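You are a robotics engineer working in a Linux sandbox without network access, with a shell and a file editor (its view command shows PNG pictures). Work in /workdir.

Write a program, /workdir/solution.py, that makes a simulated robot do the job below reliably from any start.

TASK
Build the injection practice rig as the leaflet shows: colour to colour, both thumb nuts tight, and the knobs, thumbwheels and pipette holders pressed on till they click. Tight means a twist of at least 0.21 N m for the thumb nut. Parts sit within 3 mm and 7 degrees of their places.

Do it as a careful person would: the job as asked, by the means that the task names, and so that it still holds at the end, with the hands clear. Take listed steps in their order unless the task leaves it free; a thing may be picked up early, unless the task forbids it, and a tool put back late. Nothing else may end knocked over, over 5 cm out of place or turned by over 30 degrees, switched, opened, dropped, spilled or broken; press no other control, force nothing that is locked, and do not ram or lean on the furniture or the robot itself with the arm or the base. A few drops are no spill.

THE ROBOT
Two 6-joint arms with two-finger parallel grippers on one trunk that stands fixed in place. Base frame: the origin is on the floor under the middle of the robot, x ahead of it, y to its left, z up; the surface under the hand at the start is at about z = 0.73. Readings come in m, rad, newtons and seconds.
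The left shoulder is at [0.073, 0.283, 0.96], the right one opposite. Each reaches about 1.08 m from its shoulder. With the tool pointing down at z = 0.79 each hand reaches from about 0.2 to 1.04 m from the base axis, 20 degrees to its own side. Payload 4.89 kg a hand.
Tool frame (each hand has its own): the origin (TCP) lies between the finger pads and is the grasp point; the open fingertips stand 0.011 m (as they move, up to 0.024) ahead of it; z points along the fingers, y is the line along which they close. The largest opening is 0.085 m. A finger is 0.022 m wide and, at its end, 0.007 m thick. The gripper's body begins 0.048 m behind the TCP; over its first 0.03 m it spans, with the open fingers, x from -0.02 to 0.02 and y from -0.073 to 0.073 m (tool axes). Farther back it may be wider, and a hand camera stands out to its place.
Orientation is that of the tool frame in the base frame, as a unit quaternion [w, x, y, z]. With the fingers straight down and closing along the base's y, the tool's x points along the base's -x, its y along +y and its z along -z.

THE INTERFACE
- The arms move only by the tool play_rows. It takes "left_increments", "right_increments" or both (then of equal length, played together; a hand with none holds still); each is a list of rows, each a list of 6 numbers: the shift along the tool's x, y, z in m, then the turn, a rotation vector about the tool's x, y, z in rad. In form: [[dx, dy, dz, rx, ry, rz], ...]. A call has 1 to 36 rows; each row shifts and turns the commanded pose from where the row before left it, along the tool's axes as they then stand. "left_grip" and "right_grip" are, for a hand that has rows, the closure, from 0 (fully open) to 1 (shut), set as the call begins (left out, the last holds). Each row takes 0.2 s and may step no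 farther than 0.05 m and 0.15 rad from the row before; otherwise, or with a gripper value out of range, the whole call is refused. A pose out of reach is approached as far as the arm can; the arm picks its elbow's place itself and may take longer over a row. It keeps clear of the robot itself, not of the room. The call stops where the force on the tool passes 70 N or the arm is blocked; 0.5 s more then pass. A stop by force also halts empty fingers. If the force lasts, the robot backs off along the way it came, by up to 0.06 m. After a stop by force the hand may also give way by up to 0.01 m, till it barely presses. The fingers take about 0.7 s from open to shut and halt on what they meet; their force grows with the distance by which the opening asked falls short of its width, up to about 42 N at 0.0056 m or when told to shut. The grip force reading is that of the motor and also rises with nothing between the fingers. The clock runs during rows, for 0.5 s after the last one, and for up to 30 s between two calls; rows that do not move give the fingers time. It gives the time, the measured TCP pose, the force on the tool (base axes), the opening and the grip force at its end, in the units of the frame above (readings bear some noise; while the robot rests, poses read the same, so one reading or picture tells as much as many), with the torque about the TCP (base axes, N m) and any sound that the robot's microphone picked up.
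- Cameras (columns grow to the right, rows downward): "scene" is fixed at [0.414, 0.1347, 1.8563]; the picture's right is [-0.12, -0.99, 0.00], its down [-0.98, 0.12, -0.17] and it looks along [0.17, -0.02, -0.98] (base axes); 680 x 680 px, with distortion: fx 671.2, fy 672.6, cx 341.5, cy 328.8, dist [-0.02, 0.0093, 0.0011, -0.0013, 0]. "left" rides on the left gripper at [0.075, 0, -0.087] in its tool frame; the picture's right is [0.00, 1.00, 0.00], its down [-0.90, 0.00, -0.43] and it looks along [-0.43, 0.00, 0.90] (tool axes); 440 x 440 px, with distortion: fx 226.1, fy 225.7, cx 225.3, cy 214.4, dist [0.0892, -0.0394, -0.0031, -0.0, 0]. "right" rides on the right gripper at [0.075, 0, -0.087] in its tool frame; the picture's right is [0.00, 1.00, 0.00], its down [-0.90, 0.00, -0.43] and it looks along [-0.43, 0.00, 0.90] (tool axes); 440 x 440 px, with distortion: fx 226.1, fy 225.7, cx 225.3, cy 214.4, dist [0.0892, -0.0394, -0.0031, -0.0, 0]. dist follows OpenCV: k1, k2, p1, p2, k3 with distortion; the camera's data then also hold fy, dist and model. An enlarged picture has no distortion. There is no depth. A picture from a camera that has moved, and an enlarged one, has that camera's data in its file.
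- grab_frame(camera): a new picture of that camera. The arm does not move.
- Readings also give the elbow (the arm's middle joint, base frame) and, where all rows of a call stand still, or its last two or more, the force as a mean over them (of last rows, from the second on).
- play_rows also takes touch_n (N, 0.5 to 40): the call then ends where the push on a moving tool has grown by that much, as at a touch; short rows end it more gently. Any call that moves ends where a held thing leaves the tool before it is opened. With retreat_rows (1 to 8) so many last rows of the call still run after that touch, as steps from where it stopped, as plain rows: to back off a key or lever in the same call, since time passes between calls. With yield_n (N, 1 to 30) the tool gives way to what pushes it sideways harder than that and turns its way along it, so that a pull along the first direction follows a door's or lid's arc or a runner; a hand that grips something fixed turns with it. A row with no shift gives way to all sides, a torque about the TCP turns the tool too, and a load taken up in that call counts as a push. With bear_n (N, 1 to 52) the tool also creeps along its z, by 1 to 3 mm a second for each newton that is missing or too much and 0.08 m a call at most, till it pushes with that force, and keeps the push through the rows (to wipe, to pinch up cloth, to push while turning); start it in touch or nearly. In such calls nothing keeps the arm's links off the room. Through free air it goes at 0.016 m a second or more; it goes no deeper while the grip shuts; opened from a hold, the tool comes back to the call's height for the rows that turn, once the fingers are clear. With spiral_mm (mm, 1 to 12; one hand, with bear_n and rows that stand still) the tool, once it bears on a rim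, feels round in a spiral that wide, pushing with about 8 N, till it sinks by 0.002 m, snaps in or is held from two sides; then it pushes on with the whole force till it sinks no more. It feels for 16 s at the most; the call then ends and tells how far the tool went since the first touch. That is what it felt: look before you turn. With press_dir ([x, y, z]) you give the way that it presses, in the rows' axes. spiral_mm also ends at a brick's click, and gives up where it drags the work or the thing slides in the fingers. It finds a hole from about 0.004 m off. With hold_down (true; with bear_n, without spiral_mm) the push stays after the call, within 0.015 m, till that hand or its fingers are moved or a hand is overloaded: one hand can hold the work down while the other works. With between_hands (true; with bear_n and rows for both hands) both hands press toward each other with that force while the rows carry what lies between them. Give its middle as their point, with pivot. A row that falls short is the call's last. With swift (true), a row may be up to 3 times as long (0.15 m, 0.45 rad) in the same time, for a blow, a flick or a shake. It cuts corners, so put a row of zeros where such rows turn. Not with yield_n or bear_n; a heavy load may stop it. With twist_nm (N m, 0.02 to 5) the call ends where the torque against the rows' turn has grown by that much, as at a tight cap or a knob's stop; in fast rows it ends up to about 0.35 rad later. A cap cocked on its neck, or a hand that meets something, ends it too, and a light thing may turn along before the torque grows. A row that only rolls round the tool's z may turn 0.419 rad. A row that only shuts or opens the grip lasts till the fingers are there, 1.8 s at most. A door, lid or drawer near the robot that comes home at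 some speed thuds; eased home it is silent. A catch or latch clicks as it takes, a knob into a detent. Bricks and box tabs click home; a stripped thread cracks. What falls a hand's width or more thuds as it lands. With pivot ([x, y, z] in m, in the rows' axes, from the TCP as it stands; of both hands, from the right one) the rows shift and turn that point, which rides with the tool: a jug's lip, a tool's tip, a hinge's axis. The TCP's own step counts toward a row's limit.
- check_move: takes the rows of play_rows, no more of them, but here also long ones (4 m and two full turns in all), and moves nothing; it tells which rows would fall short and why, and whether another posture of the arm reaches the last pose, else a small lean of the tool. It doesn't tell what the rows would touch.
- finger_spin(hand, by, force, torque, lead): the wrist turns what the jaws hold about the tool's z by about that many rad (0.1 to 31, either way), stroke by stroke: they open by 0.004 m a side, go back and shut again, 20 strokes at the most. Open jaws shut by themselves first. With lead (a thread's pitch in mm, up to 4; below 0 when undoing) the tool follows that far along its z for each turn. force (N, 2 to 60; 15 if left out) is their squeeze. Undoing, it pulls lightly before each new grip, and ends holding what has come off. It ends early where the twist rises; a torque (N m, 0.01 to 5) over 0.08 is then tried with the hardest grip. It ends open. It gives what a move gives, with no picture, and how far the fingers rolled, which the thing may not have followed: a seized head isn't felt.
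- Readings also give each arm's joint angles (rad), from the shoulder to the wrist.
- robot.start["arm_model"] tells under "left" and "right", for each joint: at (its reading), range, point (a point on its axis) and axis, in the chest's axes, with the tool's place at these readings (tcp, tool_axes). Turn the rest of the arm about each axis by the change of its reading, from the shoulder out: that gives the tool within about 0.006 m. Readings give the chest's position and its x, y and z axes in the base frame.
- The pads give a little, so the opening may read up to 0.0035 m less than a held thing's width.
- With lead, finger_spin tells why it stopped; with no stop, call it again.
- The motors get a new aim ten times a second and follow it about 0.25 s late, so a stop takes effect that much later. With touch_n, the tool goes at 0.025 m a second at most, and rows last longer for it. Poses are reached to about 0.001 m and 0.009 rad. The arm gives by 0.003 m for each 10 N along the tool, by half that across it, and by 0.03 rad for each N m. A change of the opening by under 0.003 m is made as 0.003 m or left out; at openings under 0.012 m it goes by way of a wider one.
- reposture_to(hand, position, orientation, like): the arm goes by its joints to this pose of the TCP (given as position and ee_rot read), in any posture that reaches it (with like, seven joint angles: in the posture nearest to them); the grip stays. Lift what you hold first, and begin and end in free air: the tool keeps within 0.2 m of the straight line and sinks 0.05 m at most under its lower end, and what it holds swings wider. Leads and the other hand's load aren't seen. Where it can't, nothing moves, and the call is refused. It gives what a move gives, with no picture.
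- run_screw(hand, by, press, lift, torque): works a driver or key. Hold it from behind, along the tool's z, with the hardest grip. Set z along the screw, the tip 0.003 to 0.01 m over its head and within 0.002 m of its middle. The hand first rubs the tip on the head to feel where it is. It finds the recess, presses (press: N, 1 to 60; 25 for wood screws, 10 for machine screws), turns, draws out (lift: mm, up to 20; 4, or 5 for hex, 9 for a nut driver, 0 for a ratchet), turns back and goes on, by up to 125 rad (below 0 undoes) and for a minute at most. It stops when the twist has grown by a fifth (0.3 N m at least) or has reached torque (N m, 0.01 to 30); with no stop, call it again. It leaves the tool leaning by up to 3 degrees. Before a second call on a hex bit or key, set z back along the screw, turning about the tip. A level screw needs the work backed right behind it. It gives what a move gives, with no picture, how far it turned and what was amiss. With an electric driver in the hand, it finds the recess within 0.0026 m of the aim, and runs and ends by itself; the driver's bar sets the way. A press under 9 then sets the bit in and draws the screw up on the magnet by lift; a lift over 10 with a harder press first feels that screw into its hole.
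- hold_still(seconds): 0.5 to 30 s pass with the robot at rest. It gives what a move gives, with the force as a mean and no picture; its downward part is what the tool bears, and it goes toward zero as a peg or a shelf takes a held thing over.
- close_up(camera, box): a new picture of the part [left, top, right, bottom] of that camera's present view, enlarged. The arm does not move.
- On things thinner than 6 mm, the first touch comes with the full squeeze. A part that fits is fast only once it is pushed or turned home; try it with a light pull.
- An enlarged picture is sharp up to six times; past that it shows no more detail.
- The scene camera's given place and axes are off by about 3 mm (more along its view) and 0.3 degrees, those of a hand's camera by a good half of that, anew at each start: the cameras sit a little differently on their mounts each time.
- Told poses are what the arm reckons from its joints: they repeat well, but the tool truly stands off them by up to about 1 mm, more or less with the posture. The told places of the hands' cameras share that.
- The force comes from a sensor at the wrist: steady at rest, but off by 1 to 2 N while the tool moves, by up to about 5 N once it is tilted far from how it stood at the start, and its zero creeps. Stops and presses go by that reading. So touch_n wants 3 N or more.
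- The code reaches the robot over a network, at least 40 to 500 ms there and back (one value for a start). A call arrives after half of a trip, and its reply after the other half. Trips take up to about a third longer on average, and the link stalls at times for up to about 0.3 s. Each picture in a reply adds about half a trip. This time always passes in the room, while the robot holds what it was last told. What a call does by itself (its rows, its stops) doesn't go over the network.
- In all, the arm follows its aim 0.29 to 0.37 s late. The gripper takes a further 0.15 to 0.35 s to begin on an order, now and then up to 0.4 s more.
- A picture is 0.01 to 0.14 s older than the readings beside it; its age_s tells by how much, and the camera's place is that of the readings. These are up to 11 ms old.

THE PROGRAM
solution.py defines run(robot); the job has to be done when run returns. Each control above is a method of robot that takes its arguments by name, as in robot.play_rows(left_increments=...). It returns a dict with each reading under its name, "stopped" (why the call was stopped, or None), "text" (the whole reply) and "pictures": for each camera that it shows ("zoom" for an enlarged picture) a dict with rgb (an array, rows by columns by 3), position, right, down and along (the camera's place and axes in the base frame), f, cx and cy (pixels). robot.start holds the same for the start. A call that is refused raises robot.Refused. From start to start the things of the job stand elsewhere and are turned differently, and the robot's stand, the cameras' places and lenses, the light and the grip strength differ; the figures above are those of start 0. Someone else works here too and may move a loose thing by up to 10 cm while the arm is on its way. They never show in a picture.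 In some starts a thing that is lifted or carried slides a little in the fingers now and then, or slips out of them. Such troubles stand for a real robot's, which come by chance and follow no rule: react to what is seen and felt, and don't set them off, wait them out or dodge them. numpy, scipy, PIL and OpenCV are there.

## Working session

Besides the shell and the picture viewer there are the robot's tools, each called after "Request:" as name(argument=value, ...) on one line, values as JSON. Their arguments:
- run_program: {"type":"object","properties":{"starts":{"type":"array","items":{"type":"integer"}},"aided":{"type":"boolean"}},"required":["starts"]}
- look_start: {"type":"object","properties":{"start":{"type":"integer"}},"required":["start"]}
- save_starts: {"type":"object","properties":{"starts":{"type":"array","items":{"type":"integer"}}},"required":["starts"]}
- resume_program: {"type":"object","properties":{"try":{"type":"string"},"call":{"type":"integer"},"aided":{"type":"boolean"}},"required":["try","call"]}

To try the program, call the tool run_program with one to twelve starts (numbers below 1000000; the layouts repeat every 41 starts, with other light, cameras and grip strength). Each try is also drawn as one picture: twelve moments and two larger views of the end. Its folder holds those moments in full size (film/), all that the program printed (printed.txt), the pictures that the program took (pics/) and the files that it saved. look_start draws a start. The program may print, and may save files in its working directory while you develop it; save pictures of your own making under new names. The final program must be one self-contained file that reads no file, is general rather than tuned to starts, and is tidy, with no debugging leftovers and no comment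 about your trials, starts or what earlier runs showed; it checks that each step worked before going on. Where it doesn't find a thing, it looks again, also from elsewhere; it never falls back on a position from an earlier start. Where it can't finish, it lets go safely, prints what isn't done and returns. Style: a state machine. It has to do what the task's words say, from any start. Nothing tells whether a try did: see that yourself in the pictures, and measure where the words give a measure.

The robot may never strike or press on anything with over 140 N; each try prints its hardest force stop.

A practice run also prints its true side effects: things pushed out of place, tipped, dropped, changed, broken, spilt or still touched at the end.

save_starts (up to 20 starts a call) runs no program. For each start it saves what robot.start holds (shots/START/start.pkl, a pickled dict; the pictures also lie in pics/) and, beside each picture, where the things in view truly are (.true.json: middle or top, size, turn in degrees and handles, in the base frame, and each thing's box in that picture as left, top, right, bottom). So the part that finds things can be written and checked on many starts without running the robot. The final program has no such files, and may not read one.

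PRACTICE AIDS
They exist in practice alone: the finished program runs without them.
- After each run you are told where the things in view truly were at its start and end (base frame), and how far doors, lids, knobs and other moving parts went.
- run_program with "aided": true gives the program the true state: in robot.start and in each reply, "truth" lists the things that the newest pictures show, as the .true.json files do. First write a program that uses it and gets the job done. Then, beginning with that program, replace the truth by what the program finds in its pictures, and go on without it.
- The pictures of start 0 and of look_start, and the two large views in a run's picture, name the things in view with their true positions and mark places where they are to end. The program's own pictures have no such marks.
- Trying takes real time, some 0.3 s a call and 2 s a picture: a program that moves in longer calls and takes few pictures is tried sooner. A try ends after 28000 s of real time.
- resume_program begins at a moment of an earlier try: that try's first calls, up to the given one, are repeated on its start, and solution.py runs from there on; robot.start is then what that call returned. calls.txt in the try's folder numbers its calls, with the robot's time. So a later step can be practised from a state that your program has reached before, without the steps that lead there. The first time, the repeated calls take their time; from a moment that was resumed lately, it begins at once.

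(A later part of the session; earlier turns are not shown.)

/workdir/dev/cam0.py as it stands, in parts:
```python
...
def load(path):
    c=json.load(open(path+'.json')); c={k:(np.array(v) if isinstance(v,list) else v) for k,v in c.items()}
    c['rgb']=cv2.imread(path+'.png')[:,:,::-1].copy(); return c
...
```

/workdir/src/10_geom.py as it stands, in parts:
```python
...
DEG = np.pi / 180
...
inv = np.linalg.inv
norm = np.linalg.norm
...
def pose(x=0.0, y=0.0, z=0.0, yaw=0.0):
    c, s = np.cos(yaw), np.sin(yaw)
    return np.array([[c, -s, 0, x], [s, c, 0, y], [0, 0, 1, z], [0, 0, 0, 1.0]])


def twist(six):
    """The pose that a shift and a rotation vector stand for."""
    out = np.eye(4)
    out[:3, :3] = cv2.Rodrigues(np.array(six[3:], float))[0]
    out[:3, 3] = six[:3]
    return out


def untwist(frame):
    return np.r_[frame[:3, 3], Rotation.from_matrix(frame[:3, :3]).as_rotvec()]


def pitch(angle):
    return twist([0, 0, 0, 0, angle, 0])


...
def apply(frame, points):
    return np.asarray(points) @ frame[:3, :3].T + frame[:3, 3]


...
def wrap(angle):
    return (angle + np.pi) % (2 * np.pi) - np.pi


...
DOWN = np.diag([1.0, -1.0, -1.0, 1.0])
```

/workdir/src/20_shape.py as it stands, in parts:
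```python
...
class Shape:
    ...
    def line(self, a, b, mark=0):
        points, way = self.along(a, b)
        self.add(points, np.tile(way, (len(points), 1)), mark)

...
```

Request:
run_program(starts=[5,8], aided=true)

```text
start 5: the program ran to its end; ended at 63 s after 46 calls; force stops 0; side effects: none; picture: runs/006_start5/film.png
truly, at the start (base frame, m): injection rig base middle [0.581, 0.222, 0.776], turned -87.0 degrees; riser block middle [0.408, 0.416, 0.737], turned 164.0 degrees; teal coarse drive middle [0.544, 0.51, 0.745], turned -163.0 degrees; fine drive middle [0.719, 0.415, 0.739], turned -173.0 degrees; gold holder arm middle [0.344, 0.298, 0.74], turned 114.0 degrees; teal injector barrel middle [0.446, 0.533, 0.757], turned 24.0 degrees; riser block middle [0.609, -0.035, 0.737], turned -101.0 degrees; red coarse drive middle [0.432, 0.109, 0.745], turned -25.0 degrees; fine drive middle [0.43, -0.146, 0.739], turned 41.0 degrees; gold holder arm middle [0.458, -0.026, 0.74], turned 23.0 degrees; red injector barrel middle [0.763, -0.059, 0.757], turned 64.0 degrees; round stage insert middle [0.433, 0.257, 0.737], turned 131.0 degrees; practice dish middle [0.779, -0.117, 0.736], turned 73.0 degrees; thumb nut middle [0.703, 0.524, 0.738], turned 166.0 degrees; blue drive knob middle [0.653, 0.482, 0.739], turned 53.0 degrees; black injector thumbwheel middle [0.57, 0.619, 0.738], turned 7.0 degrees
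truly, at the end (base frame, m): injection rig base middle [0.581, 0.222, 0.776], turned -87.0 degrees; riser block middle [0.408, 0.416, 0.737], turned 164.0 degrees; teal coarse drive middle [0.544, 0.51, 0.745], turned -163.0 degrees; fine drive middle [0.719, 0.415, 0.739], turned -173.0 degrees; gold holder arm middle [0.344, 0.298, 0.74], turned 114.0 degrees; teal injector barrel middle [0.446, 0.533, 0.757], turned 24.0 degrees; riser block middle [0.609, -0.035, 0.737], turned -101.0 degrees; red coarse drive middle [0.432, 0.109, 0.745], turned -25.0 degrees; fine drive middle [0.43, -0.146, 0.739], turned 41.0 degrees; gold holder arm middle [0.458, -0.026, 0.74], turned 23.0 degrees; red injector barrel middle [0.763, -0.059, 0.757], turned 64.0 degrees; round stage insert middle [0.433, 0.257, 0.737], turned 131.0 degrees; practice dish middle [0.779, -0.117, 0.736], turned 73.0 degrees; thumb nut middle [0.703, 0.524, 0.738], turned 166.0 degrees; blue drive knob middle [0.653, 0.482, 0.739], turned 53.0 degrees; black injector thumbwheel middle [0.57, 0.619, 0.738], turned 7.0 degrees
0.1] [-0.01, 0.06, 0.02] 2.31
last 0.0100 [-0.44  0.09  0.21  0.19 -0.03  1.4 ] 27.1 None [0.3, -0.1, 0.0] [0.02, 0.05, 0.01] 1.81
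zero [-0.32  0.17  0.41  0.19 -0.03  1.4 ] 28.3 None [0.1, 0.0, -0.1] [-0.01, 0.01, 0.01] 1.28
single [ 0.53  0.49  0.52 -1.83  0.15 -2.05] 29.5 None [0.1, -0.3, -0.2] [0.02, 0.0, 0.01] 1.43
single [ 0.2   0.05  0.16  0.22 -0.04 -1.6 ] 30.7 None [0.6, -0.2, 0.0] [0.01, 0.08, 0.02] 1.4
single [ 0.42  0.41 -0.16 -1.73  0.21  0.45] 31.9 None [0.4, 0.0, -0.3] [0.0, 0.07, 0.01] 1.39
single [ 0.05  0.31 -0.22  0.19 -0.03 -2.02] 33.2 None [0.7, 0.1, -0.3] [-0.01, 0.09, 0.02] 1.45
zero [-0.04  0.33 -0.22  0.19 -0.03 -2.02] 34.4 None [0.7, 0.0, -0.2] [0.0, 0.09, 0.02] 1.24
touch [-0.04 -0.02 -0.21  0.19 -0.03 -2.02] 36.5 None [0.4, -0.1, 0.1] [0.0, 0.05, 0.02] 2.39
touch [-0.15  0.19 -0.09  0.19 -0.03 -2.02] 38.6 None [-0.3, -0.1, -0.3] [0.01, -0.05, -0.02] 3.11
touch [-0.07 -0.16  0.42  0.19 -0.03 -2.02] 40.7 None [0.1, -0.1, 0.0] [0.01, 0.0, 0.02] 2.55
touch [ 0.05 -0.36  0.34  0.19 -0.03 -2.02] 42.7 None [0.0, -0.4, -0.4] [0.05, 0.0, -0.01] 2.59
roll [ 0.05 -0.36  0.14  0.19 -0.03 -2.02] 44.1 None [0.0, -0.3, -0.6] [0.04, 0.0, 0.0] 2.08
roll [ 0.05 -0.36  0.14  0.2  -0.03  1.97] 45.6 None [0.1, -0.2, -0.2] [0.02, 0.02, 0.0] 1.6
roll [-0.05 -0.34  0.14  0.19 -0.03 -0.03] 46.9 None [0.2, -0.1, -0.5] [0.01, 0.02, -0.01] 1.63
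roll [-0.03 -0.25  0.14  0.19 -0.03 -0.03] 48.3 None [0.1, -0.1, -0.5] [0.01, 0.01, 0.0] 1.36
1.02 times; it has an f, cx and cy of its own 1.167419672012329 {'position': array([0.5 , 0.27, 0.96]), 'right': array([0.19, 0.98, 0.  ]), 'down': array([ 0.88, -0.17,  0.43]), 'along': array([ 0.42, -0.08, -0.9 ]), 'f': 231.2, 'cx': 226.0, 'cy': 210.7, 'age_s': 0.088}
1.04 times; it has an f, cx and cy of its own 0.9427456855773926 (440, 440, 3)
-30 is not a number from 0 to 440
grip 0.2 [-0.03 -0.25  0.14  0.19 -0.03 -0.03] 51.4 None [0.2, -0.1, -0.5] [0.01, 0.02, 0.01] 2.23
0.0683 0.0
grip 0.4 [-0.03 -0.25  0.14  0.19 -0.03 -0.03] 53.5 None [0.0, -0.2, -0.4] [0.02, 0.0, 0.0] 1.92
0.0513 0.0
grip 0.6 [-0.03 -0.25  0.14  0.19 -0.03 -0.03] 55.6 None [0.0, 0.0, -0.5] [-0.01, -0.01, 0.0] 1.49
0.0343 0.0
grip 0.8 [-0.03 -0.25  0.14  0.19 -0.03 -0.03] 57.8 None [0.2, 0.3, -0.6] [-0.04, 0.03, 0.01] 1.55
0.0173 0.1
grip 1.0 [-0.05 -0.34  0.14  0.19 -0.03 -0.03] 60.1 None [-0.2, 0.1, -0.3] [-0.02, -0.03, 0.0] 2.5
0.0 29.2
grip 0.5 [-0.03 -0.25  0.14  0.19 -0.03 -0.03] 62.4 None [0.1, -0.1, -0.5] [0.01, 0.02, 0.0] 2.73
0.0429 0.1

start 8: the program ran to its end; ended at 53 s after 46 calls; force stops 0; side effects: none; picture: runs/006_start8/film.png
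truly, at the start (base frame, m): injection rig base middle [0.634, 0.219, 0.776], turned -89.0 degrees; riser block middle [0.487, 0.505, 0.737], turned 86.0 degrees; teal coarse drive middle [0.708, 0.553, 0.745], turned 161.0 degrees; fine drive middle [0.394, 0.47, 0.739], turned 44.0 degrees; gold holder arm middle [0.648, 0.444, 0.74], turned 26.0 degrees; teal injector barrel middle [0.583, 0.434, 0.757], turned -102.0 degrees; riser block middle [0.709, 0.014, 0.737], turned -111.0 degrees; red coarse drive middle [0.45, 0.23, 0.745], turned -163.0 degrees; fine drive middle [0.682, -0.057, 0.739], turned -23.0 degrees; gold holder arm middle [0.757, -0.102, 0.74], turned -96.0 degrees; red injector barrel middle [0.503, -0.026, 0.757], turned -97.0 degrees; round stage insert middle [0.749, 0.416, 0.737], turned -90.0 degrees; practice dish middle [0.823, -0.08, 0.736], turned -91.0 degrees; thumb nut middle [0.814, 0.593, 0.738], turned 56.0 degrees; blue drive knob middle [0.806, 0.521, 0.739], turned 35.0 degrees; black injector thumbwheel middle [0.632, 0.568, 0.738], turned -180.0 degrees
truly, at the end (base frame, m): injection rig base middle [0.634, 0.219, 0.776], turned -89.0 degrees; riser block middle [0.487, 0.505, 0.737], turned 86.0 degrees; teal coarse drive middle [0.708, 0.553, 0.745], turned 161.0 degrees; fine drive middle [0.394, 0.47, 0.739], turned 44.0 degrees; gold holder arm middle [0.648, 0.444, 0.74], turned 26.0 degrees; teal injector barrel middle [0.583, 0.434, 0.757], turned -102.0 degrees; riser block middle [0.709, 0.014, 0.737], turned -111.0 degrees; red coarse drive middle [0.45, 0.23, 0.745], turned -163.0 degrees; fine drive middle [0.682, -0.057, 0.739], turned -23.0 degrees; gold holder arm middle [0.757, -0.102, 0.74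], turned -96.0 degrees; red injector barrel middle [0.503, -0.026, 0.757], turned -97.0 degrees; round stage insert middle [0.749, 0.416, 0.737], turned -90.0 degrees; practice dish middle [0.823, -0.08, 0.736], turned -91.0 degrees; thumb nut middle [0.814, 0.593, 0.738], turned 56.0 degrees; blue drive knob middle [0.806, 0.521, 0.739], turned 35.0 degrees; black injector thumbwheel middle [0.632, 0.568, 0.738], turned -180.0 degrees
1.31
last 0.0100 [ 0.27 -0.36  0.3   0.    0.   -0.77] 23.8 None [0.0, 0.0, 0.6] [0.01, 0.0, 0.01] 1.44
zero [ 0.3  -0.16  0.4   0.    0.   -0.77] 24.8 None [-0.3, -0.4, 0.9] [0.08, -0.05, 0.01] 0.81
single [ 0.34 -0.01 -0.09  0.    0.    3.94] 25.8 None [-0.1, -0.2, 0.4] [0.02, -0.02, 0.0] 1.02
single [ 0.29 -0.28 -0.44  0.    0.   -1.8 ] 26.8 None [-0.5, -0.7, 0.4] [0.1, -0.08, 0.01] 0.93
single [ 0.33 -0.22  0.18 -1.98  0.26  0.22] 27.9 None [-0.6, -0.9, 0.5] [0.14, -0.09, 0.01] 0.81
single [ 0.4   0.28 -0.35  0.    0.   -0.01] 28.9 None [-0.1, -0.6, 0.2] [0.07, -0.02, 0.01] 1.52
zero [ 0.38  0.18 -0.35  0.    0.    1.98] 29.9 None [0.1, -0.6, 0.3] [0.08, 0.01, 0.0] 1.18
touch [ 0.23 -0.16 -0.15  0.    0.    1.98] 31.7 None [-0.7, -0.7, 0.6] [0.1, -0.11, 0.02] 1.67
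touch [-0.27 -0.04  0.58  0.    0.    1.98] 33.6 None [-0.1, -0.2, -0.5] [0.01, -0.03, 0.0] 1.84
touch [-0.12  0.   -0.11  0.    0.    1.98] 35.5 None [-0.6, 0.0, 0.1] [-0.01, -0.1, 0.01] 2.31
touch [ 0.15 -0.02  0.42  0.    0.    1.98] 37.4 None [-0.7, 0.0, 0.0] [0.0, -0.09, -0.03] 2.02
roll [ 0.06 -0.    0.32  0.    0.    1.98] 38.6 None [-0.2, 0.2, -0.2] [-0.03, -0.03, -0.01] 1.64
roll [ 0.06 -0.    0.32  0.    0.    1.98] 39.8 None [0.5, -0.5, -0.1] [0.07, 0.07, -0.02] 1.41
roll [ 0.06 -0.    0.32  0.    0.   -0.01] 41.0 None [-0.3, -0.2, 0.1] [0.03, -0.06, -0.01] 1.45
roll [ 0.06 -0.    0.32  0.    0.    1.98] 42.2 None [-0.8, 0.1, 0.1] [-0.02, -0.12, 0.0] 1.04
1.02 times; it has an f, cx and cy of its own 0.6247553825378418 {'position': array([0.53, 0.24, 0.93]), 'right': array([ 0.2 ,  0.98, -0.  ]), 'down': array([ 0.89, -0.18,  0.43]), 'along': array([ 0.42, -0.09, -0.9 ]), 'f': 231.2, 'cx': 226.0, 'cy': 210.7, 'age_s': 0.086}
1.04 times; it has an f, cx and cy of its own 0.5406441688537598 (440, 440, 3)
-30 is not a number from 0 to 440
grip 0.2 [ 0.06 -0.    0.32  0.    0.    1.98] 44.2 None [-0.5, -0.2, -0.4] [0.03, -0.08, 0.0] 2.0
0.0683 0.1
grip 0.4 [ 0.06 -0.    0.32  0.    0.    1.98] 46.0 None [-0.7, 0.0, -0.4] [0.0, -0.12, 0.0] 1.8
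0.0511 0.1
grip 0.6 [ 0.06 -0.    0.32  0.    0.    1.98] 47.6 None [-1.3, 0.2, 0.1] [-0.04, -0.18, 0.0] 1.81
0.0343 0.0
grip 0.8 [ 0.06 -0.    0.32  0.    0.    1.98] 49.2 None [-0.9, 0.0, -0.1] [0.0, -0.12, 0.0] 1.28
0.0172 0.1
grip 1.0 [ 0.06 -0.    0.32  0.    0.    1.98] 50.8 None [-1.0, 0.2, -0.2] [-0.02, -0.14, -0.01] 1.86
0.0 36.9
grip 0.5 [ 0.06 -0.    0.32  0.    0.    1.98] 52.6 None [-0.5, -0.3, 0.0] [0.05, -0.07, 0.0] 1.68
0.0429 0.1
```

```bash
cd /workdir; ls -la --time-style=full-iso runs/ runs/00[6-9]*/calls.txt solution.py; cat runs/*6_start5/printed.txt
```

```text
-rw-r--r-- 1 agent agent  877 1970-01-01 00:00:00.000000000 +0000 runs/006_start5/calls.txt
-rw-r--r-- 1 agent agent  876 1970-01-01 00:00:00.000000000 +0000 runs/006_start8/calls.txt
-rw-r--r-- 1 agent agent 3270 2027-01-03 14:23:07.098651575 +0000 solution.py

runs/:
total 28
drwxr-xr-x 7 agent agent 4096 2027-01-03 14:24:04.762648985 +0000 .
drwxr-xr-x 9 agent agent 4096 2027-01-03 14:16:01.094670706 +0000 ..
drwxr-xr-x 4 agent agent 4096 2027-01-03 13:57:43.578719995 +0000 002_start0
drwxr-xr-x 4 agent agent 4096 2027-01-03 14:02:53.150706092 +0000 004_start5
drwxr-xr-x 4 agent agent 4096 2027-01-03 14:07:18.782694163 +0000 005_start5
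drwxr-xr-x 4 agent agent 4096 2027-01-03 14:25:30.798645122 +0000 006_start5
drwxr-xr-x 4 agent agent 4096 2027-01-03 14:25:17.298645728 +0000 006_start8
big nozero [ 0.32 -0.26  0.54 -2.    4.    0.  ] 1.7 None [-0.1, -0.3, -0.7] [0.02, -0.03, 0.01] 1.89
zero [ 0.42 -0.16  0.34 -0.   -0.    0.  ] 2.9 None [-0.2, 0.3, -0.6] [-0.05, -0.02, 0.01] 1.75
last 0.0012 [ 0.01 -0.11  0.14 -0.   -0.   -5.25] 4.5 None [-0.3, 0.3, -0.7] [-0.05, -0.04, 0.01] 2.22
last 0.0012 [-0.19 -0.06  0.15  0.05 -0.   -2.61] 6.1 None [0.2, 0.1, -0.4] [-0.03, 0.02, 0.01] 1.89
last 0.0012 [ 0.29  0.03 -0.04  0.05 -0.   -4.68] 7.7 None [0.1, 0.0, -0.2] [-0.01, 0.03, 0.01] 2.05
last 0.0020 [-0.04 -0.05  0.29  0.02 -0.   -2.05] 9.3 None [-0.3, 0.2, -0.3] [-0.03, -0.04, 0.01] 1.99
last 0.0020 [-0.03  0.07 -0.1   0.07 -0.   -0.14] 10.9 None [-0.1, 0.5, -0.4] [-0.08, -0.02, 0.0] 1.46
last 0.0020 [ 0.1   0.33  0.21  0.09 -0.01  0.28] 12.5 None [-0.3, 0.0, -0.2] [0.0, -0.06, 0.02] 1.99
last 0.0030 [-0.34  0.36  0.39  0.04 -0.    0.33] 14.1 None [-0.2, -0.2, -0.3] [0.03, -0.02, 0.0] 2.43
last 0.0030 [-0.11  0.24  0.3   0.03 -0.    2.79] 15.8 None [0.0, 0.0, -0.4] [-0.01, 0.0, 0.01] 1.76
last 0.0030 [-0.    0.06  0.2   0.05 -0.   -2.99] 17.4 None [-0.3, -0.1, 0.0] [0.02, -0.06, 0.0] 1.44
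last 0.0050 [-0.11  0.18  0.21  0.12 -0.01  0.44] 19.0 None [0.4, -0.1, -0.1] [0.0, 0.04, 0.01] 1.75
last 0.0050 [-0.51  0.09  0.24  0.32  1.97 -4.58] 20.6 None [0.2, 0.1, -0.4] [-0.02, 0.02, 0.01] 1.68
last 0.0050 [ 0.14  0.21  0.43  0.26 -0.05  0.13] 22.3 None [0.1, -0.1, -0.1] [0.0, 0.01, 0.01] 1.53
last 0.0100 [ 0.43  0.15 -0.39  0.2  -0.03  0.01] 23.9 None [0.0, -0.1, 0.0] [0.0, 0.0, 0.01] 1.94
last 0.0100 [-0.13  0.44 -0.19  0.44  1.95 -1.64] 25.5 None [0.4, 0.1, 0.1] [-0.01, 0.06, 0.02] 2.31
last 0.0100 [-0.44  0.09  0.21  0.19 -0.03  1.4 ] 27.1 None [0.3, -0.1, 0.0] [0.02, 0.05, 0.01] 1.81
zero [-0.32  0.17  0.41  0.19 -0.03  1.4 ] 28.3 None [0.1, 0.0, -0.1] [-0.01, 0.01, 0.01] 1.28
single [ 0.53  0.49  0.52 -1.83  0.15 -2.05] 29.5 None [0.1, -0.3, -0.2] [0.02, 0.0, 0.01] 1.43
single [ 0.2   0.05  0.16  0.22 -0.04 -1.6 ] 30.7 None [0.6, -0.2, 0.0] [0.01, 0.08, 0.02] 1.4
single [ 0.42  0.41 -0.16 -1.73  0.21  0.45] 31.9 None [0.4, 0.0, -0.3] [0.0, 0.07, 0.01] 1.39
single [ 0.05  0.31 -0.22  0.19 -0.03 -2.02] 33.2 None [0.7, 0.1, -0.3] [-0.01, 0.09, 0.02] 1.45
zero [-0.04  0.33 -0.22  0.19 -0.03 -2.02] 34.4 None [0.7, 0.0, -0.2] [0.0, 0.09, 0.02] 1.24
touch [-0.04 -0.02 -0.21  0.19 -0.03 -2.02] 36.5 None [0.4, -0.1, 0.1] [0.0, 0.05, 0.02] 2.39
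touch [-0.15  0.19 -0.09  0.19 -0.03 -2.02] 38.6 None [-0.3, -0.1, -0.3] [0.01, -0.05, -0.02] 3.11
touch [-0.07 -0.16  0.42  0.19 -0.03 -2.02] 40.7 None [0.1, -0.1, 0.0] [0.01, 0.0, 0.02] 2.55
touch [ 0.05 -0.36  0.34  0.19 -0.03 -2.02] 42.7 None [0.0, -0.4, -0.4] [0.05, 0.0, -0.01] 2.59
roll [ 0.05 -0.36  0.14  0.19 -0.03 -2.02] 44.1 None [0.0, -0.3, -0.6] [0.04, 0.0, 0.0] 2.08
roll [ 0.05 -0.36  0.14  0.2  -0.03  1.97] 45.6 None [0.1, -0.2, -0.2] [0.02, 0.02, 0.0] 1.6
roll [-0.05 -0.34  0.14  0.19 -0.03 -0.03] 46.9 None [0.2, -0.1, -0.5] [0.01, 0.02, -0.01] 1.63
roll [-0.03 -0.25  0.14  0.19 -0.03 -0.03] 48.3 None [0.1, -0.1, -0.5] [0.01, 0.01, 0.0] 1.36
1.02 times; it has an f, cx and cy of its own 1.167419672012329 {'position': array([0.5 , 0.27, 0.96]), 'right': array([0.19, 0.98, 0.  ]), 'down': array([ 0.88, -0.17,  0.43]), 'along': array([ 0.42, -0.08, -0.9 ]), 'f': 231.2, 'cx': 226.0, 'cy': 210.7, 'age_s': 0.088}
1.04 times; it has an f, cx and cy of its own 0.9427456855773926 (440, 440, 3)
-30 is not a number from 0 to 440
grip 0.2 [-0.03 -0.25  0.14  0.19 -0.03 -0.03] 51.4 None [0.2, -0.1, -0.5] [0.01, 0.02, 0.01] 2.23
0.0683 0.0
grip 0.4 [-0.03 -0.25  0.14  0.19 -0.03 -0.03] 53.5 None [0.0, -0.2, -0.4] [0.02, 0.0, 0.0] 1.92
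0.0513 0.0
grip 0.6 [-0.03 -0.25  0.14  0.19 -0.03 -0.03] 55.6 None [0.0, 0.0, -0.5] [-0.01, -0.01, 0.0] 1.49
0.0343 0.0
grip 0.8 [-0.03 -0.25  0.14  0.19 -0.03 -0.03] 57.8 None [0.2, 0.3, -0.6] [-0.04, 0.03, 0.01] 1.55
0.0173 0.1
grip 1.0 [-0.05 -0.34  0.14  0.19 -0.03 -0.03] 60.1 None [-0.2, 0.1, -0.3] [-0.02, -0.03, 0.0] 2.5
0.0 29.2
grip 0.5 [-0.03 -0.25  0.14  0.19 -0.03 -0.03] 62.4 None [0.1, -0.1, -0.5] [0.01, 0.02, 0.0] 2.73
0.0429 0.1
```

```bash
cd /workdir; python3 - <<'E'
import sys; sys.path.insert(0,'dev')
import pickle,numpy as np
for s in (0,5):
    st=pickle.load(open(f'shots/{s}/start.pkl','rb'))
    for h in ('left','right'):
        m=st['arm_model'][h];P=np.array(m['point']);
        print(h,np.linalg.norm(np.diff(np.vstack([P,m['tcp']]),axis=0),axis=1).round(4))
        ax=np.array(m['axis'][1]); print('  lateral',((np.vstack([P,m['tcp']])-P[0])@ax).round(4))
E
cat > src/40_arm.py <<'E'


# ---------------------------------------------------------------- the arms

UPPER_ARM, FOREARM, WRIST_SIDE, WRIST_LINK, TOOL_LENGTH = 0.425, 0.392, 0.127, 0.100, 0.242
FULL_OPENING = 0.0853


def fingertip(opening):
    """How far the fingertips stand ahead of the TCP: they swing forward as they shut."""
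    return np.sqrt(0.0575 ** 2 - (0.037 - (0.085 - opening) / 2) ** 2) - 0.033


def tool_pose(position, yaw, tilt=0.0):
    """A tool that points down with its camera on the side given by yaw, then tilted about its closing line."""
    return pose(*position, yaw) @ DOWN @ pitch(tilt)


def tool_angles(tool):
    yaw = np.arctan2(tool[0, 1], -tool[1, 1])
    level = pose(yaw=-yaw) @ tool
    return yaw, np.arctan2(level[0, 2], -level[2, 2])


class Arm:
    """One arm with its gripper and camera: what it can reach, where it was told to be, and what it last read."""

    def __init__(self, robot, name):
        self.robot, self.name = robot, name
        self.side = 1 if name == "left" else -1
        start = robot.start
        self.shoulder = np.array(start["chest position"]) + start["arm_model"][name]["point"][0]
        self.roll_limit = start["arm_model"][name]["range"][-1][1]
        self.read(start)
        self.aim = self.tool.copy()
        self.lens = start["pictures"][name]
        self.mount = inv(self.tool) @ camera_pose(self.lens)
        self.correction = np.eye(4)
        self.bench_colour = np.median(self.lens["rgb"][:220].reshape(-1, 3), axis=0)
        self.calibrated = False

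    def read(self, reply):
        w, x, y, z = reply[self.name + "_ee_rot"]
        self.tool = pose(*reply[self.name + "_position"])
        self.tool[:3, :3] = Rotation.from_quat([x, y, z, w]).as_matrix()
        self.force = np.array(reply[self.name + "_wrist_force"])
        self.torque = np.array(reply[self.name + "_ft_torque"])
        self.opening = reply[self.name + "_width"]

    def posture(self, tool, spare=0.008):
        """Elbow, the two wrist points and the roll of the last joint for a tool pose; None out of reach."""
        centre = tool[:3, 3] - TOOL_LENGTH * tool[:3, 2]
        out = centre - self.shoulder
        level = norm(out[:2])
        if level < 0.28:
            return None
        pan = np.arctan2(out[1], out[0]) + self.side * np.arcsin(WRIST_SIDE / level)
        ahead, across = np.array([np.cos(pan), np.sin(pan), 0]), np.array([-np.sin(pan), np.cos(pan), 0])
        link = np.cross(tool[:3, 2], across)
        link /= norm(link)
        wrist = centre - WRIST_LINK * link + self.side * WRIST_SIDE * across
        span = norm(wrist - self.shoulder)
        if not 0.24 < span < UPPER_ARM + FOREARM - spare:
            return None
        rise = np.arcsin((wrist[2] - self.shoulder[2]) / span)
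        rise += np.arccos((UPPER_ARM ** 2 + span ** 2 - FOREARM ** 2) / (2 * UPPER_ARM * span))
        elbow = self.shoulder + UPPER_ARM * (np.cos(rise) * ahead + [0, 0, np.sin(rise)])
        roll = np.arctan2(np.cross(-link, tool[:3, 0]) @ tool[:3, 2], -link @ tool[:3, 0])
        if abs(roll) > self.roll_limit - 0.06:
            return None
        return elbow, wrist, centre - WRIST_LINK * link, roll

    def course(self, start, goal, step=0.048, turn=0.14):
        """Tool poses on the straight way to the goal, turning the way round that the wrist allows."""
        ends = []
        for tool in (start, goal):
            yaw, tilt = tool_angles(tool)
            out = tool[:3, 3] - TOOL_LENGTH * tool[:3, 2] - self.shoulder
            pan = np.arctan2(out[1], out[0]) + self.side * np.arcsin(min(WRIST_SIDE / norm(out[:2]), 1))
            posture = self.posture(tool, spare=0)
            middle = pan + np.pi - (posture[3] if posture else 0)
            yaw = middle + wrap(yaw - middle)
            rest = untwist(inv(tool_pose(tool[:3, 3], yaw, tilt)) @ tool)
            ends.append(np.r_[tool[:3, 3], yaw, tilt, rest])
        change = ends[1] - ends[0]
        count = int(max(norm(change[:3]) / step, (norm(change[3:5]) + norm(change[8:])) / turn)) + 1
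        places = [ends[0] + change * (i + 1) / count for i in range(count)]
        return [tool_pose(p[:3], p[3], p[4]) @ twist(p[5:]) for p in places]

    def rows(self, poses):
        poses = [self.aim] + list(poses)
        return [untwist(inv(a) @ b).tolist() for a, b in zip(poses, poses[1:])]

    def look(self, box, load=None):
        """An enlarged picture of a part of this hand's view."""
        picture = self.robot.close_up(camera=self.name, box=[int(v) for v in box])["pictures"]["zoom"]
        return View(picture, self, load)

    def look_at(self, points, load=None):
        """An enlarged picture that just holds these points, as far as the camera sees them."""
        lens, size = self.lens, self.lens["rgb"].shape[0]
        seen = apply(inv(self.tool @ self.mount @ self.correction), points)
        flat = np.clip(seen[:, :2] / np.maximum(seen[:, 2:], 0.01), -1.1, 1.1)
        square = (flat ** 2).sum(1, keepdims=True)
        pixels = flat * (1 + lens["dist"][0] * square + lens["dist"][1] * square ** 2) * lens["f"]
        pixels = np.clip(pixels + (lens["cx"], lens["cy"]), 0, size)
        low, high = pixels.min(0), pixels.max(0)
        side = int(np.clip((high - low).max(), size / 6 + 1, size))
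        corner = np.clip((low + high - side) / 2, 0, size - side).astype(int)
        return self.look([*corner, *(corner + side)], load)
E
cat > dev/x_survey.py <<'E'
import pickle
def camera_pose(picture):
    frame = pose(*picture["position"])
    frame[:3, :3] = Rotation.from_matrix(np.stack([picture[k] for k in ("right", "down", "along")], 1)).as_matrix()
    return frame
def run(robot):
    L,R=Arm(robot,'left'),Arm(robot,'right'); log=[]
    def both(gl,gr):
        rl=L.rows(L.course(L.aim,gl)); rr=R.rows(R.course(R.aim,gr)); n=max(len(rl),len(rr))+1
        r=robot.play_rows(left_increments=rl+[[0]*6]*(n-len(rl)),right_increments=rr+[[0]*6]*(n-len(rr)))
        L.read(r);R.read(r);L.aim=gl;R.aim=gr
        for a in (L,R): print(a.name,r['stopped'],(untwist(inv(a.aim)@a.tool)*1000).round(1),a.posture(a.tool),r[a.name+'_joint angles'],r[a.name+'_elbow'])
    def shots(a,tag,boxes):
        for b in boxes:
            r=robot.close_up(camera=a.name,box=b); log.append(dict(tag=tag,h=a.name,pic=r['pictures']['zoom'],tool=a.tool,box=b))
    boxes=[[x,y,x+160,y+160] for y in (0,120) for x in (0,140,280)]
    for xl,xr in ((0.47,0.47),(0.85,0.78)):
        both(tool_pose([xl,0.38,1.09],np.pi),tool_pose([xr,-0.08,1.09],np.pi))
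        for a in (L,R): shots(a,'survey',boxes)
    c=np.array(robot.start['truth'][0]['centre'])
    park=tool_pose([0.45,-0.3,1.09],np.pi)
    for yaw in (180,110,250):
        both(tool_pose([c[0],c[1]+0.03,0.95],yaw*DEG),park)
        shots(L,'calib',[[0,0,440,440],[100,30,350,280]])
    pickle.dump(dict(log=log,start=robot.start),open('log.pkl','wb'))
E
cat src/10_geom.py src/40_arm.py dev/x_survey.py > solution.py
```

```text
left [0.138  0.     0.4448 0.392  0.127  0.1415 0.142 ]
  lateral [ 0.     -0.138  -0.138  -0.007  -0.007  -0.134  -0.1341 -0.1341]
right [0.138  0.     0.4448 0.392  0.127  0.1415 0.142 ]
  lateral [0.     0.138  0.138  0.007  0.007  0.134  0.1341 0.1342]
left [0.138  0.     0.4447 0.3919 0.127  0.1414 0.1421]
  lateral [ 0.    -0.138 -0.138 -0.007 -0.007 -0.134 -0.134 -0.134]
right [0.138  0.     0.4448 0.392  0.127  0.1414 0.1421]
  lateral [0.     0.138  0.138  0.007  0.007  0.1339 0.1341 0.1342]
```

Request:
run_program(starts=[0,1,3,5,10,12,13,14,16,19,21,22], aided=true)

```text
start 0: the program ran to its end; ended at 30 s after 35 calls; force stops 0; side effects: none; picture: runs/007_start0/film.png
truly, at the start (base frame, m): injection rig base middle [0.556, 0.124, 0.776], turned -170.0 degrees; riser block middle [0.636, 0.416, 0.737], turned -133.0 degrees; teal coarse drive middle [0.876, 0.516, 0.745], turned 113.0 degrees; fine drive middle [0.637, 0.528, 0.739], turned 169.0 degrees; gold holder arm middle [0.511, 0.306, 0.74], turned -152.0 degrees; teal injector barrel middle [0.56, 0.442, 0.757], turned -168.0 degrees; riser block middle [0.617, -0.043, 0.737], turned -84.0 degrees; red coarse drive middle [0.436, -0.054, 0.745], turned 40.0 degrees; fine drive middle [0.686, -0.08, 0.739], turned 6.0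 degrees; gold holder arm middle [0.43, -0.181, 0.74], turned -164.0 degrees; red injector barrel middle [0.754, -0.034, 0.757], turned 33.0 degrees; round stage insert middle [0.761, 0.382, 0.737], turned -70.0 degrees; practice dish middle [0.886, -0.147, 0.736], turned 93.0 degrees; thumb nut middle [0.903, 0.437, 0.738], turned 42.0 degrees; blue drive knob middle [0.575, 0.545, 0.739], turned 71.0 degrees; black injector thumbwheel middle [0.682, 0.321, 0.738], turned 147.0 degrees
truly, at the end (base frame, m): injection rig base middle [0.556, 0.124, 0.776], turned -170.0 degrees; riser block middle [0.636, 0.416, 0.737], turned -133.0 degrees; teal coarse drive middle [0.876, 0.516, 0.745], turned 113.0 degrees; fine drive middle [0.637, 0.528, 0.739], turned 169.0 degrees; gold holder arm middle [0.511, 0.306, 0.74], turned -152.0 degrees; teal injector barrel middle [0.56, 0.442, 0.757], turned -168.0 degrees; riser block middle [0.617, -0.043, 0.737], turned -84.0 degrees; red coarse drive middle [0.436, -0.054, 0.745], turned 40.0 degrees; fine drive middle [0.686, -0.08, 0.739], turned 6.0 degrees; gold holder arm middle [0.43, -0.181, 0.74], turned -164.0 degrees; red injector barrel middle [0.754, -0.034, 0.757], turned 33.0 degrees; round stage insert middle [0.761, 0.382, 0.737], turned -70.0 degrees; practice dish middle [0.886, -0.147, 0.736], turned 93.0 degrees; thumb nut middle [0.903, 0.437, 0.738], turned 42.0 degrees; blue drive knob middle [0.575, 0.545, 0.739], turned 71.0 degrees; black injector thumbwheel middle [0.682, 0.321, 0.738], turned 147.0 degrees
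3, -0.23753497,  1.3318    ]), array([ 0.38015811, -0.12330876,  1.3318    ]), np.float64(0.4503580260322412)) [0.438, 0.065, 0.0, 1.641, 1.705, 1.571, 0.436] [0.0822, -0.402, 1.384]
left None [-0.2  0.3  0.2  0.   2.  -0. ] (array([0.35316374, 0.45264585, 1.266256  ]), array([0.73723439, 0.49544403, 1.33199829]), array([0.75129934, 0.36922526, 1.33199829]), np.float64(0.11097503362319222)) [-0.12, 0.761, 0.0, 0.644, 1.405, 1.571, -0.12] [0.3519, 0.448, 1.2682]
right None [-0.1 -0.2  0.4  0.   0.  -2. ] (array([ 0.34874997, -0.33678038,  1.26082979]), array([ 0.7192094 , -0.22993755,  1.3316    ]), array([ 0.68401623, -0.10791116,  1.3316    ]), np.float64(0.2787867035621555)) [0.272, 0.78, 0.0, 0.611, 1.391, 1.571, 0.271] [0.346, -0.333, 1.2618]
left None [ 0.4  0.   0.2  0.   0.  -0. ] (array([0.15692267, 0.39375784, 1.37311462]), array([0.49234366, 0.3027536 , 1.1918    ]), array([0.45908906, 0.18018472, 1.1918    ]), np.float64(-0.2649356551693157)) [0.251, 0.234, 0.0, 1.817, 2.053, 1.571, 0.251] [0.154, 0.3891, 1.373]
right None [ 0.2  0.4  0.5 -2.   0.  -2. ] (array([-0.04227825, -0.41813111,  1.37255571]), array([ 0.3475014 , -0.4252395 ,  1.33150336]), array([ 0.34981711, -0.29826061,  1.33150336]), np.float64(-0.020234945663764742)) [-0.035, -0.25, 0.0, 1.923, 1.674, 1.569, -0.037] [-0.0441, -0.4092, 1.372]
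left None [ 0.1 -0.6  0.   1.6 -1.1 -1.9] (array([0.1567544 , 0.39386148, 1.37316056]), array([0.49233759, 0.30301478, 1.19206723]), array([0.45915158, 0.1804273 , 1.19206723]), np.float64(0.9554385154868265)) [0.251, 0.234, 0.0, 1.817, 2.049, 1.569, -0.969] [0.154, 0.3891, 1.373]
right None [-0.2  0.7  0.5  0.   0.  -2. ] (array([-0.04161925, -0.41835088,  1.37271983]), array([ 0.34815642, -0.4246639 ,  1.3315    ]), array([ 0.35021311, -0.29768056,  1.3315    ]), np.float64(-0.01819513908479487)) [-0.035, -0.248, 0.0, 1.922, 1.674, 1.571, -0.037] [-0.0441, -0.4092, 1.372]
left None [ 0.4  0.6 -0.1  0.   0.  -0.9] (array([0.15662648, 0.39378684, 1.37318571]), array([0.49211744, 0.30258496, 1.1921    ]), array([0.45880206, 0.18003258, 1.1921    ]), np.float64(-1.4880303469103424)) [0.253, 0.234, 0.0, 1.817, 2.051, 1.571, 1.473] [0.154, 0.3891, 1.373]
right None [-0.2  0.7  0.5  0.   0.  -2. ] (array([-0.04161925, -0.41835088,  1.37271983]), array([ 0.34815642, -0.4246639 ,  1.3315    ]), array([ 0.35021311, -0.29768056,  1.3315    ]), np.float64(-0.01819513908479487)) [-0.035, -0.248, 0.0, 1.922, 1.674, 1.571, -0.037] [-0.0441, -0.4092, 1.372]

start 1: the program ran to its end; ended at 21 s after 35 calls; force stops 0; side effects: none; picture: runs/007_start1/film.png
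truly, at the start (base frame, m): injection rig base middle [0.62, 0.281, 0.776], turned -85.0 degrees; riser block middle [0.441, 0.307, 0.737], turned 151.0 degrees; teal coarse drive middle [0.422, 0.485, 0.745], turned -163.0 degrees; fine drive middle [0.468, 0.222, 0.739], turned -29.0 degrees; gold holder arm middle [0.889, 0.618, 0.74], turned 129.0 degrees; teal injector barrel middle [0.674, 0.495, 0.757], turned -106.0 degrees; riser block middle [0.629, -0.013, 0.737], turned 24.0 degrees; red coarse drive middle [0.469, 0.058, 0.745], turned -70.0 degrees; fine drive middle [0.839, -0.024, 0.739], turned 46.0 degrees; gold holder arm middle [0.441, -0.047, 0.74], turned -83.0 degrees; red injector barrel middle [0.55, 0.042, 0.757], turned 162.0 degrees; round stage insert middle [0.457, 0.604, 0.737], turned 37.0 degrees; practice dish middle [0.711, -0.046, 0.736], turned -173.0 degrees; thumb nut middle [0.747, 0.505, 0.738], turned 108.0 degrees; blue drive knob middle [0.594, 0.582, 0.739], turned -160.0 degrees; black injector thumbwheel middle [0.698, 0.577, 0.738], turned 174.0 degrees
truly, at the end (base frame, m): injection rig base middle [0.62, 0.281, 0.776], turned -85.0 degrees; riser block middle [0.441, 0.307, 0.737], turned 151.0 degrees; teal coarse drive middle [0.422, 0.485, 0.745], turned -163.0 degrees; fine drive middle [0.468, 0.222, 0.739], turned -29.0 degrees; gold holder arm middle [0.889, 0.618, 0.74], turned 129.0 degrees; teal injector barrel middle [0.674, 0.495, 0.757], turned -106.0 degrees; riser block middle [0.629, -0.013, 0.737], turned 24.0 degrees; red coarse drive middle [0.469, 0.058, 0.745], turned -70.0 degrees; fine drive middle [0.839, -0.024, 0.739], turned 46.0 degrees; gold holder arm middle [0.441, -0.047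, 0.74], turned -83.0 degrees; red injector barrel middle [0.55, 0.042, 0.757], turned 162.0 degrees; round stage insert middle [0.457, 0.604, 0.737], turned 37.0 degrees; practice dish middle [0.711, -0.046, 0.736], turned -173.0 degrees; thumb nut middle [0.747, 0.505, 0.738], turned 108.0 degrees; blue drive knob middle [0.594, 0.582, 0.739], turned -160.0 degrees; black injector thumbwheel middle [0.698, 0.577, 0.738], turned 174.0 degrees
,  1.33171248]), array([ 0.38026511, -0.12420078,  1.33171248]), np.float64(0.45022564965199324)) [0.436, 0.063, 0.0, 1.642, 1.707, 1.569, 0.436] [0.0809, -0.402, 1.3841]
left None [-0.5  0.1  0.6  0.   2.  -2. ] (array([0.35353805, 0.45255812, 1.26550801]), array([0.73755875, 0.4952685 , 1.33159831]), array([0.751597  , 0.36904676, 1.33159831]), np.float64(0.10876354088934824)) [-0.119, 0.763, 0.0, 0.644, 1.405, 1.571, -0.119] [0.3519, 0.4481, 1.267]
right None [-0.7  0.3  0.5 -2.   0.  -0. ] (array([ 0.34948398, -0.33663716,  1.2596666 ]), array([ 0.71978317, -0.22991087,  1.33144413]), array([ 0.68461138, -0.10787831,  1.33144413]), np.float64(0.2806119038449942)) [0.272, 0.784, 0.0, 0.607, 1.391, 1.569, 0.272] [0.3469, -0.3329, 1.2609]
left None [ 0.  -0.1  0.   0.   0.  -0. ] (array([0.16746949, 0.42336966, 1.37114689]), array([0.51595772, 0.43461016, 1.192     ]), array([0.52005198, 0.30767617, 1.192     ]), np.float64(0.032243860226780524)) [-0.044, 0.251, 0.0, 1.794, 2.046, 1.571, -0.044] [0.166, 0.4181, 1.372]
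right None [ 0.1  0.7  0.3 -2.   0.  -0. ] (array([-0.04207276, -0.41834744,  1.37258149]), array([ 0.3477324 , -0.42504685,  1.33170295]), array([ 0.34991477, -0.2980656 ,  1.33170295]), np.float64(-0.017184892753522345)) [-0.035, -0.25, 0.0, 1.922, 1.674, 1.569, -0.035] [-0.0439, -0.409, 1.3721]
left None [ 0.2  0.1 -0.1  2.8  0.5  0.9] (array([0.1678219 , 0.42345796, 1.37105377]), array([0.51654409, 0.4349546 , 1.19237903]), array([0.52072874, 0.30802356, 1.19237903]), np.float64(1.2555552511061188)) [-0.045, 0.253, 0.0, 1.794, 2.044, 1.571, -1.269] [0.166, 0.4181, 1.372]
right None [ 0.1  0.7  0.3 -2.   0.  -0. ] (array([-0.04207276, -0.41834744,  1.37258149]), array([ 0.3477324 , -0.42504685,  1.33170295]), array([ 0.34991477, -0.2980656 ,  1.33170295]), np.float64(-0.017184892753522345)) [-0.035, -0.248, 0.0, 1.922, 1.674, 1.569, -0.035] [-0.0439, -0.409, 1.3721]
left None [-0.2  0.2 -0.1 -2.8  0.5 -0.9] (array([0.16777689, 0.42341115, 1.37106599]), array([0.51649598, 0.43476119, 1.19237582]), array([0.52062736, 0.3078284 , 1.19237582]), np.float64(-1.1900632192573015)) [-0.045, 0.251, 0.0, 1.794, 2.046, 1.573, 1.178] [0.166, 0.4181, 1.372]
right None [ 0.1  0.7  0.3 -2.   0.  -0. ] (array([-0.04207276, -0.41834744,  1.37258149]), array([ 0.3477324 , -0.42504685,  1.33170295]), array([ 0.34991477, -0.2980656 ,  1.33170295]), np.float64(-0.017184892753522345)) [-0.035, -0.248, 0.0, 1.922, 1.674, 1.569, -0.035] [-0.0439, -0.409, 1.3721]

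start 3: the program ran to its end; ended at 18 s after 35 calls; force stops 0; side effects: none; picture: runs/007_start3/film.png
truly, at the start (base frame, m): injection rig base middle [0.748, 0.143, 0.776], turned -91.0 degrees; riser block middle [0.724, 0.38, 0.737], turned -168.0 degrees; teal coarse drive middle [1.055, 0.401, 0.745], turned 66.0 degrees; fine drive middle [0.823, 0.362, 0.739], turned 69.0 degrees; gold holder arm middle [0.582, 0.305, 0.74], turned -52.0 degrees; teal injector barrel middle [0.859, 0.443, 0.757], turned 53.0 degrees; riser block middle [0.622, 0.104, 0.737], turned -102.0 degrees; red coarse drive middle [0.686, -0.088, 0.745], turned -12.0 degrees; fine drive middle [0.879, -0.159, 0.739], turned -85.0 degrees; gold holder arm middle [0.72, -0.197, 0.74], turned -85.0 degrees; red injector barrel middle [0.759, -0.05, 0.757], turned 74.0 degrees; round stage insert middle [0.763, 0.488, 0.737], turned -30.0 degrees; practice dish middle [0.807, -0.112, 0.736], turned -58.0 degrees; thumb nut middle [0.608, 0.173, 0.738], turned -174.0 degrees; blue drive knob middle [0.671, 0.523, 0.739], turned -157.0 degrees; black injector thumbwheel middle [0.842, 0.516, 0.738], turned 167.0 degrees
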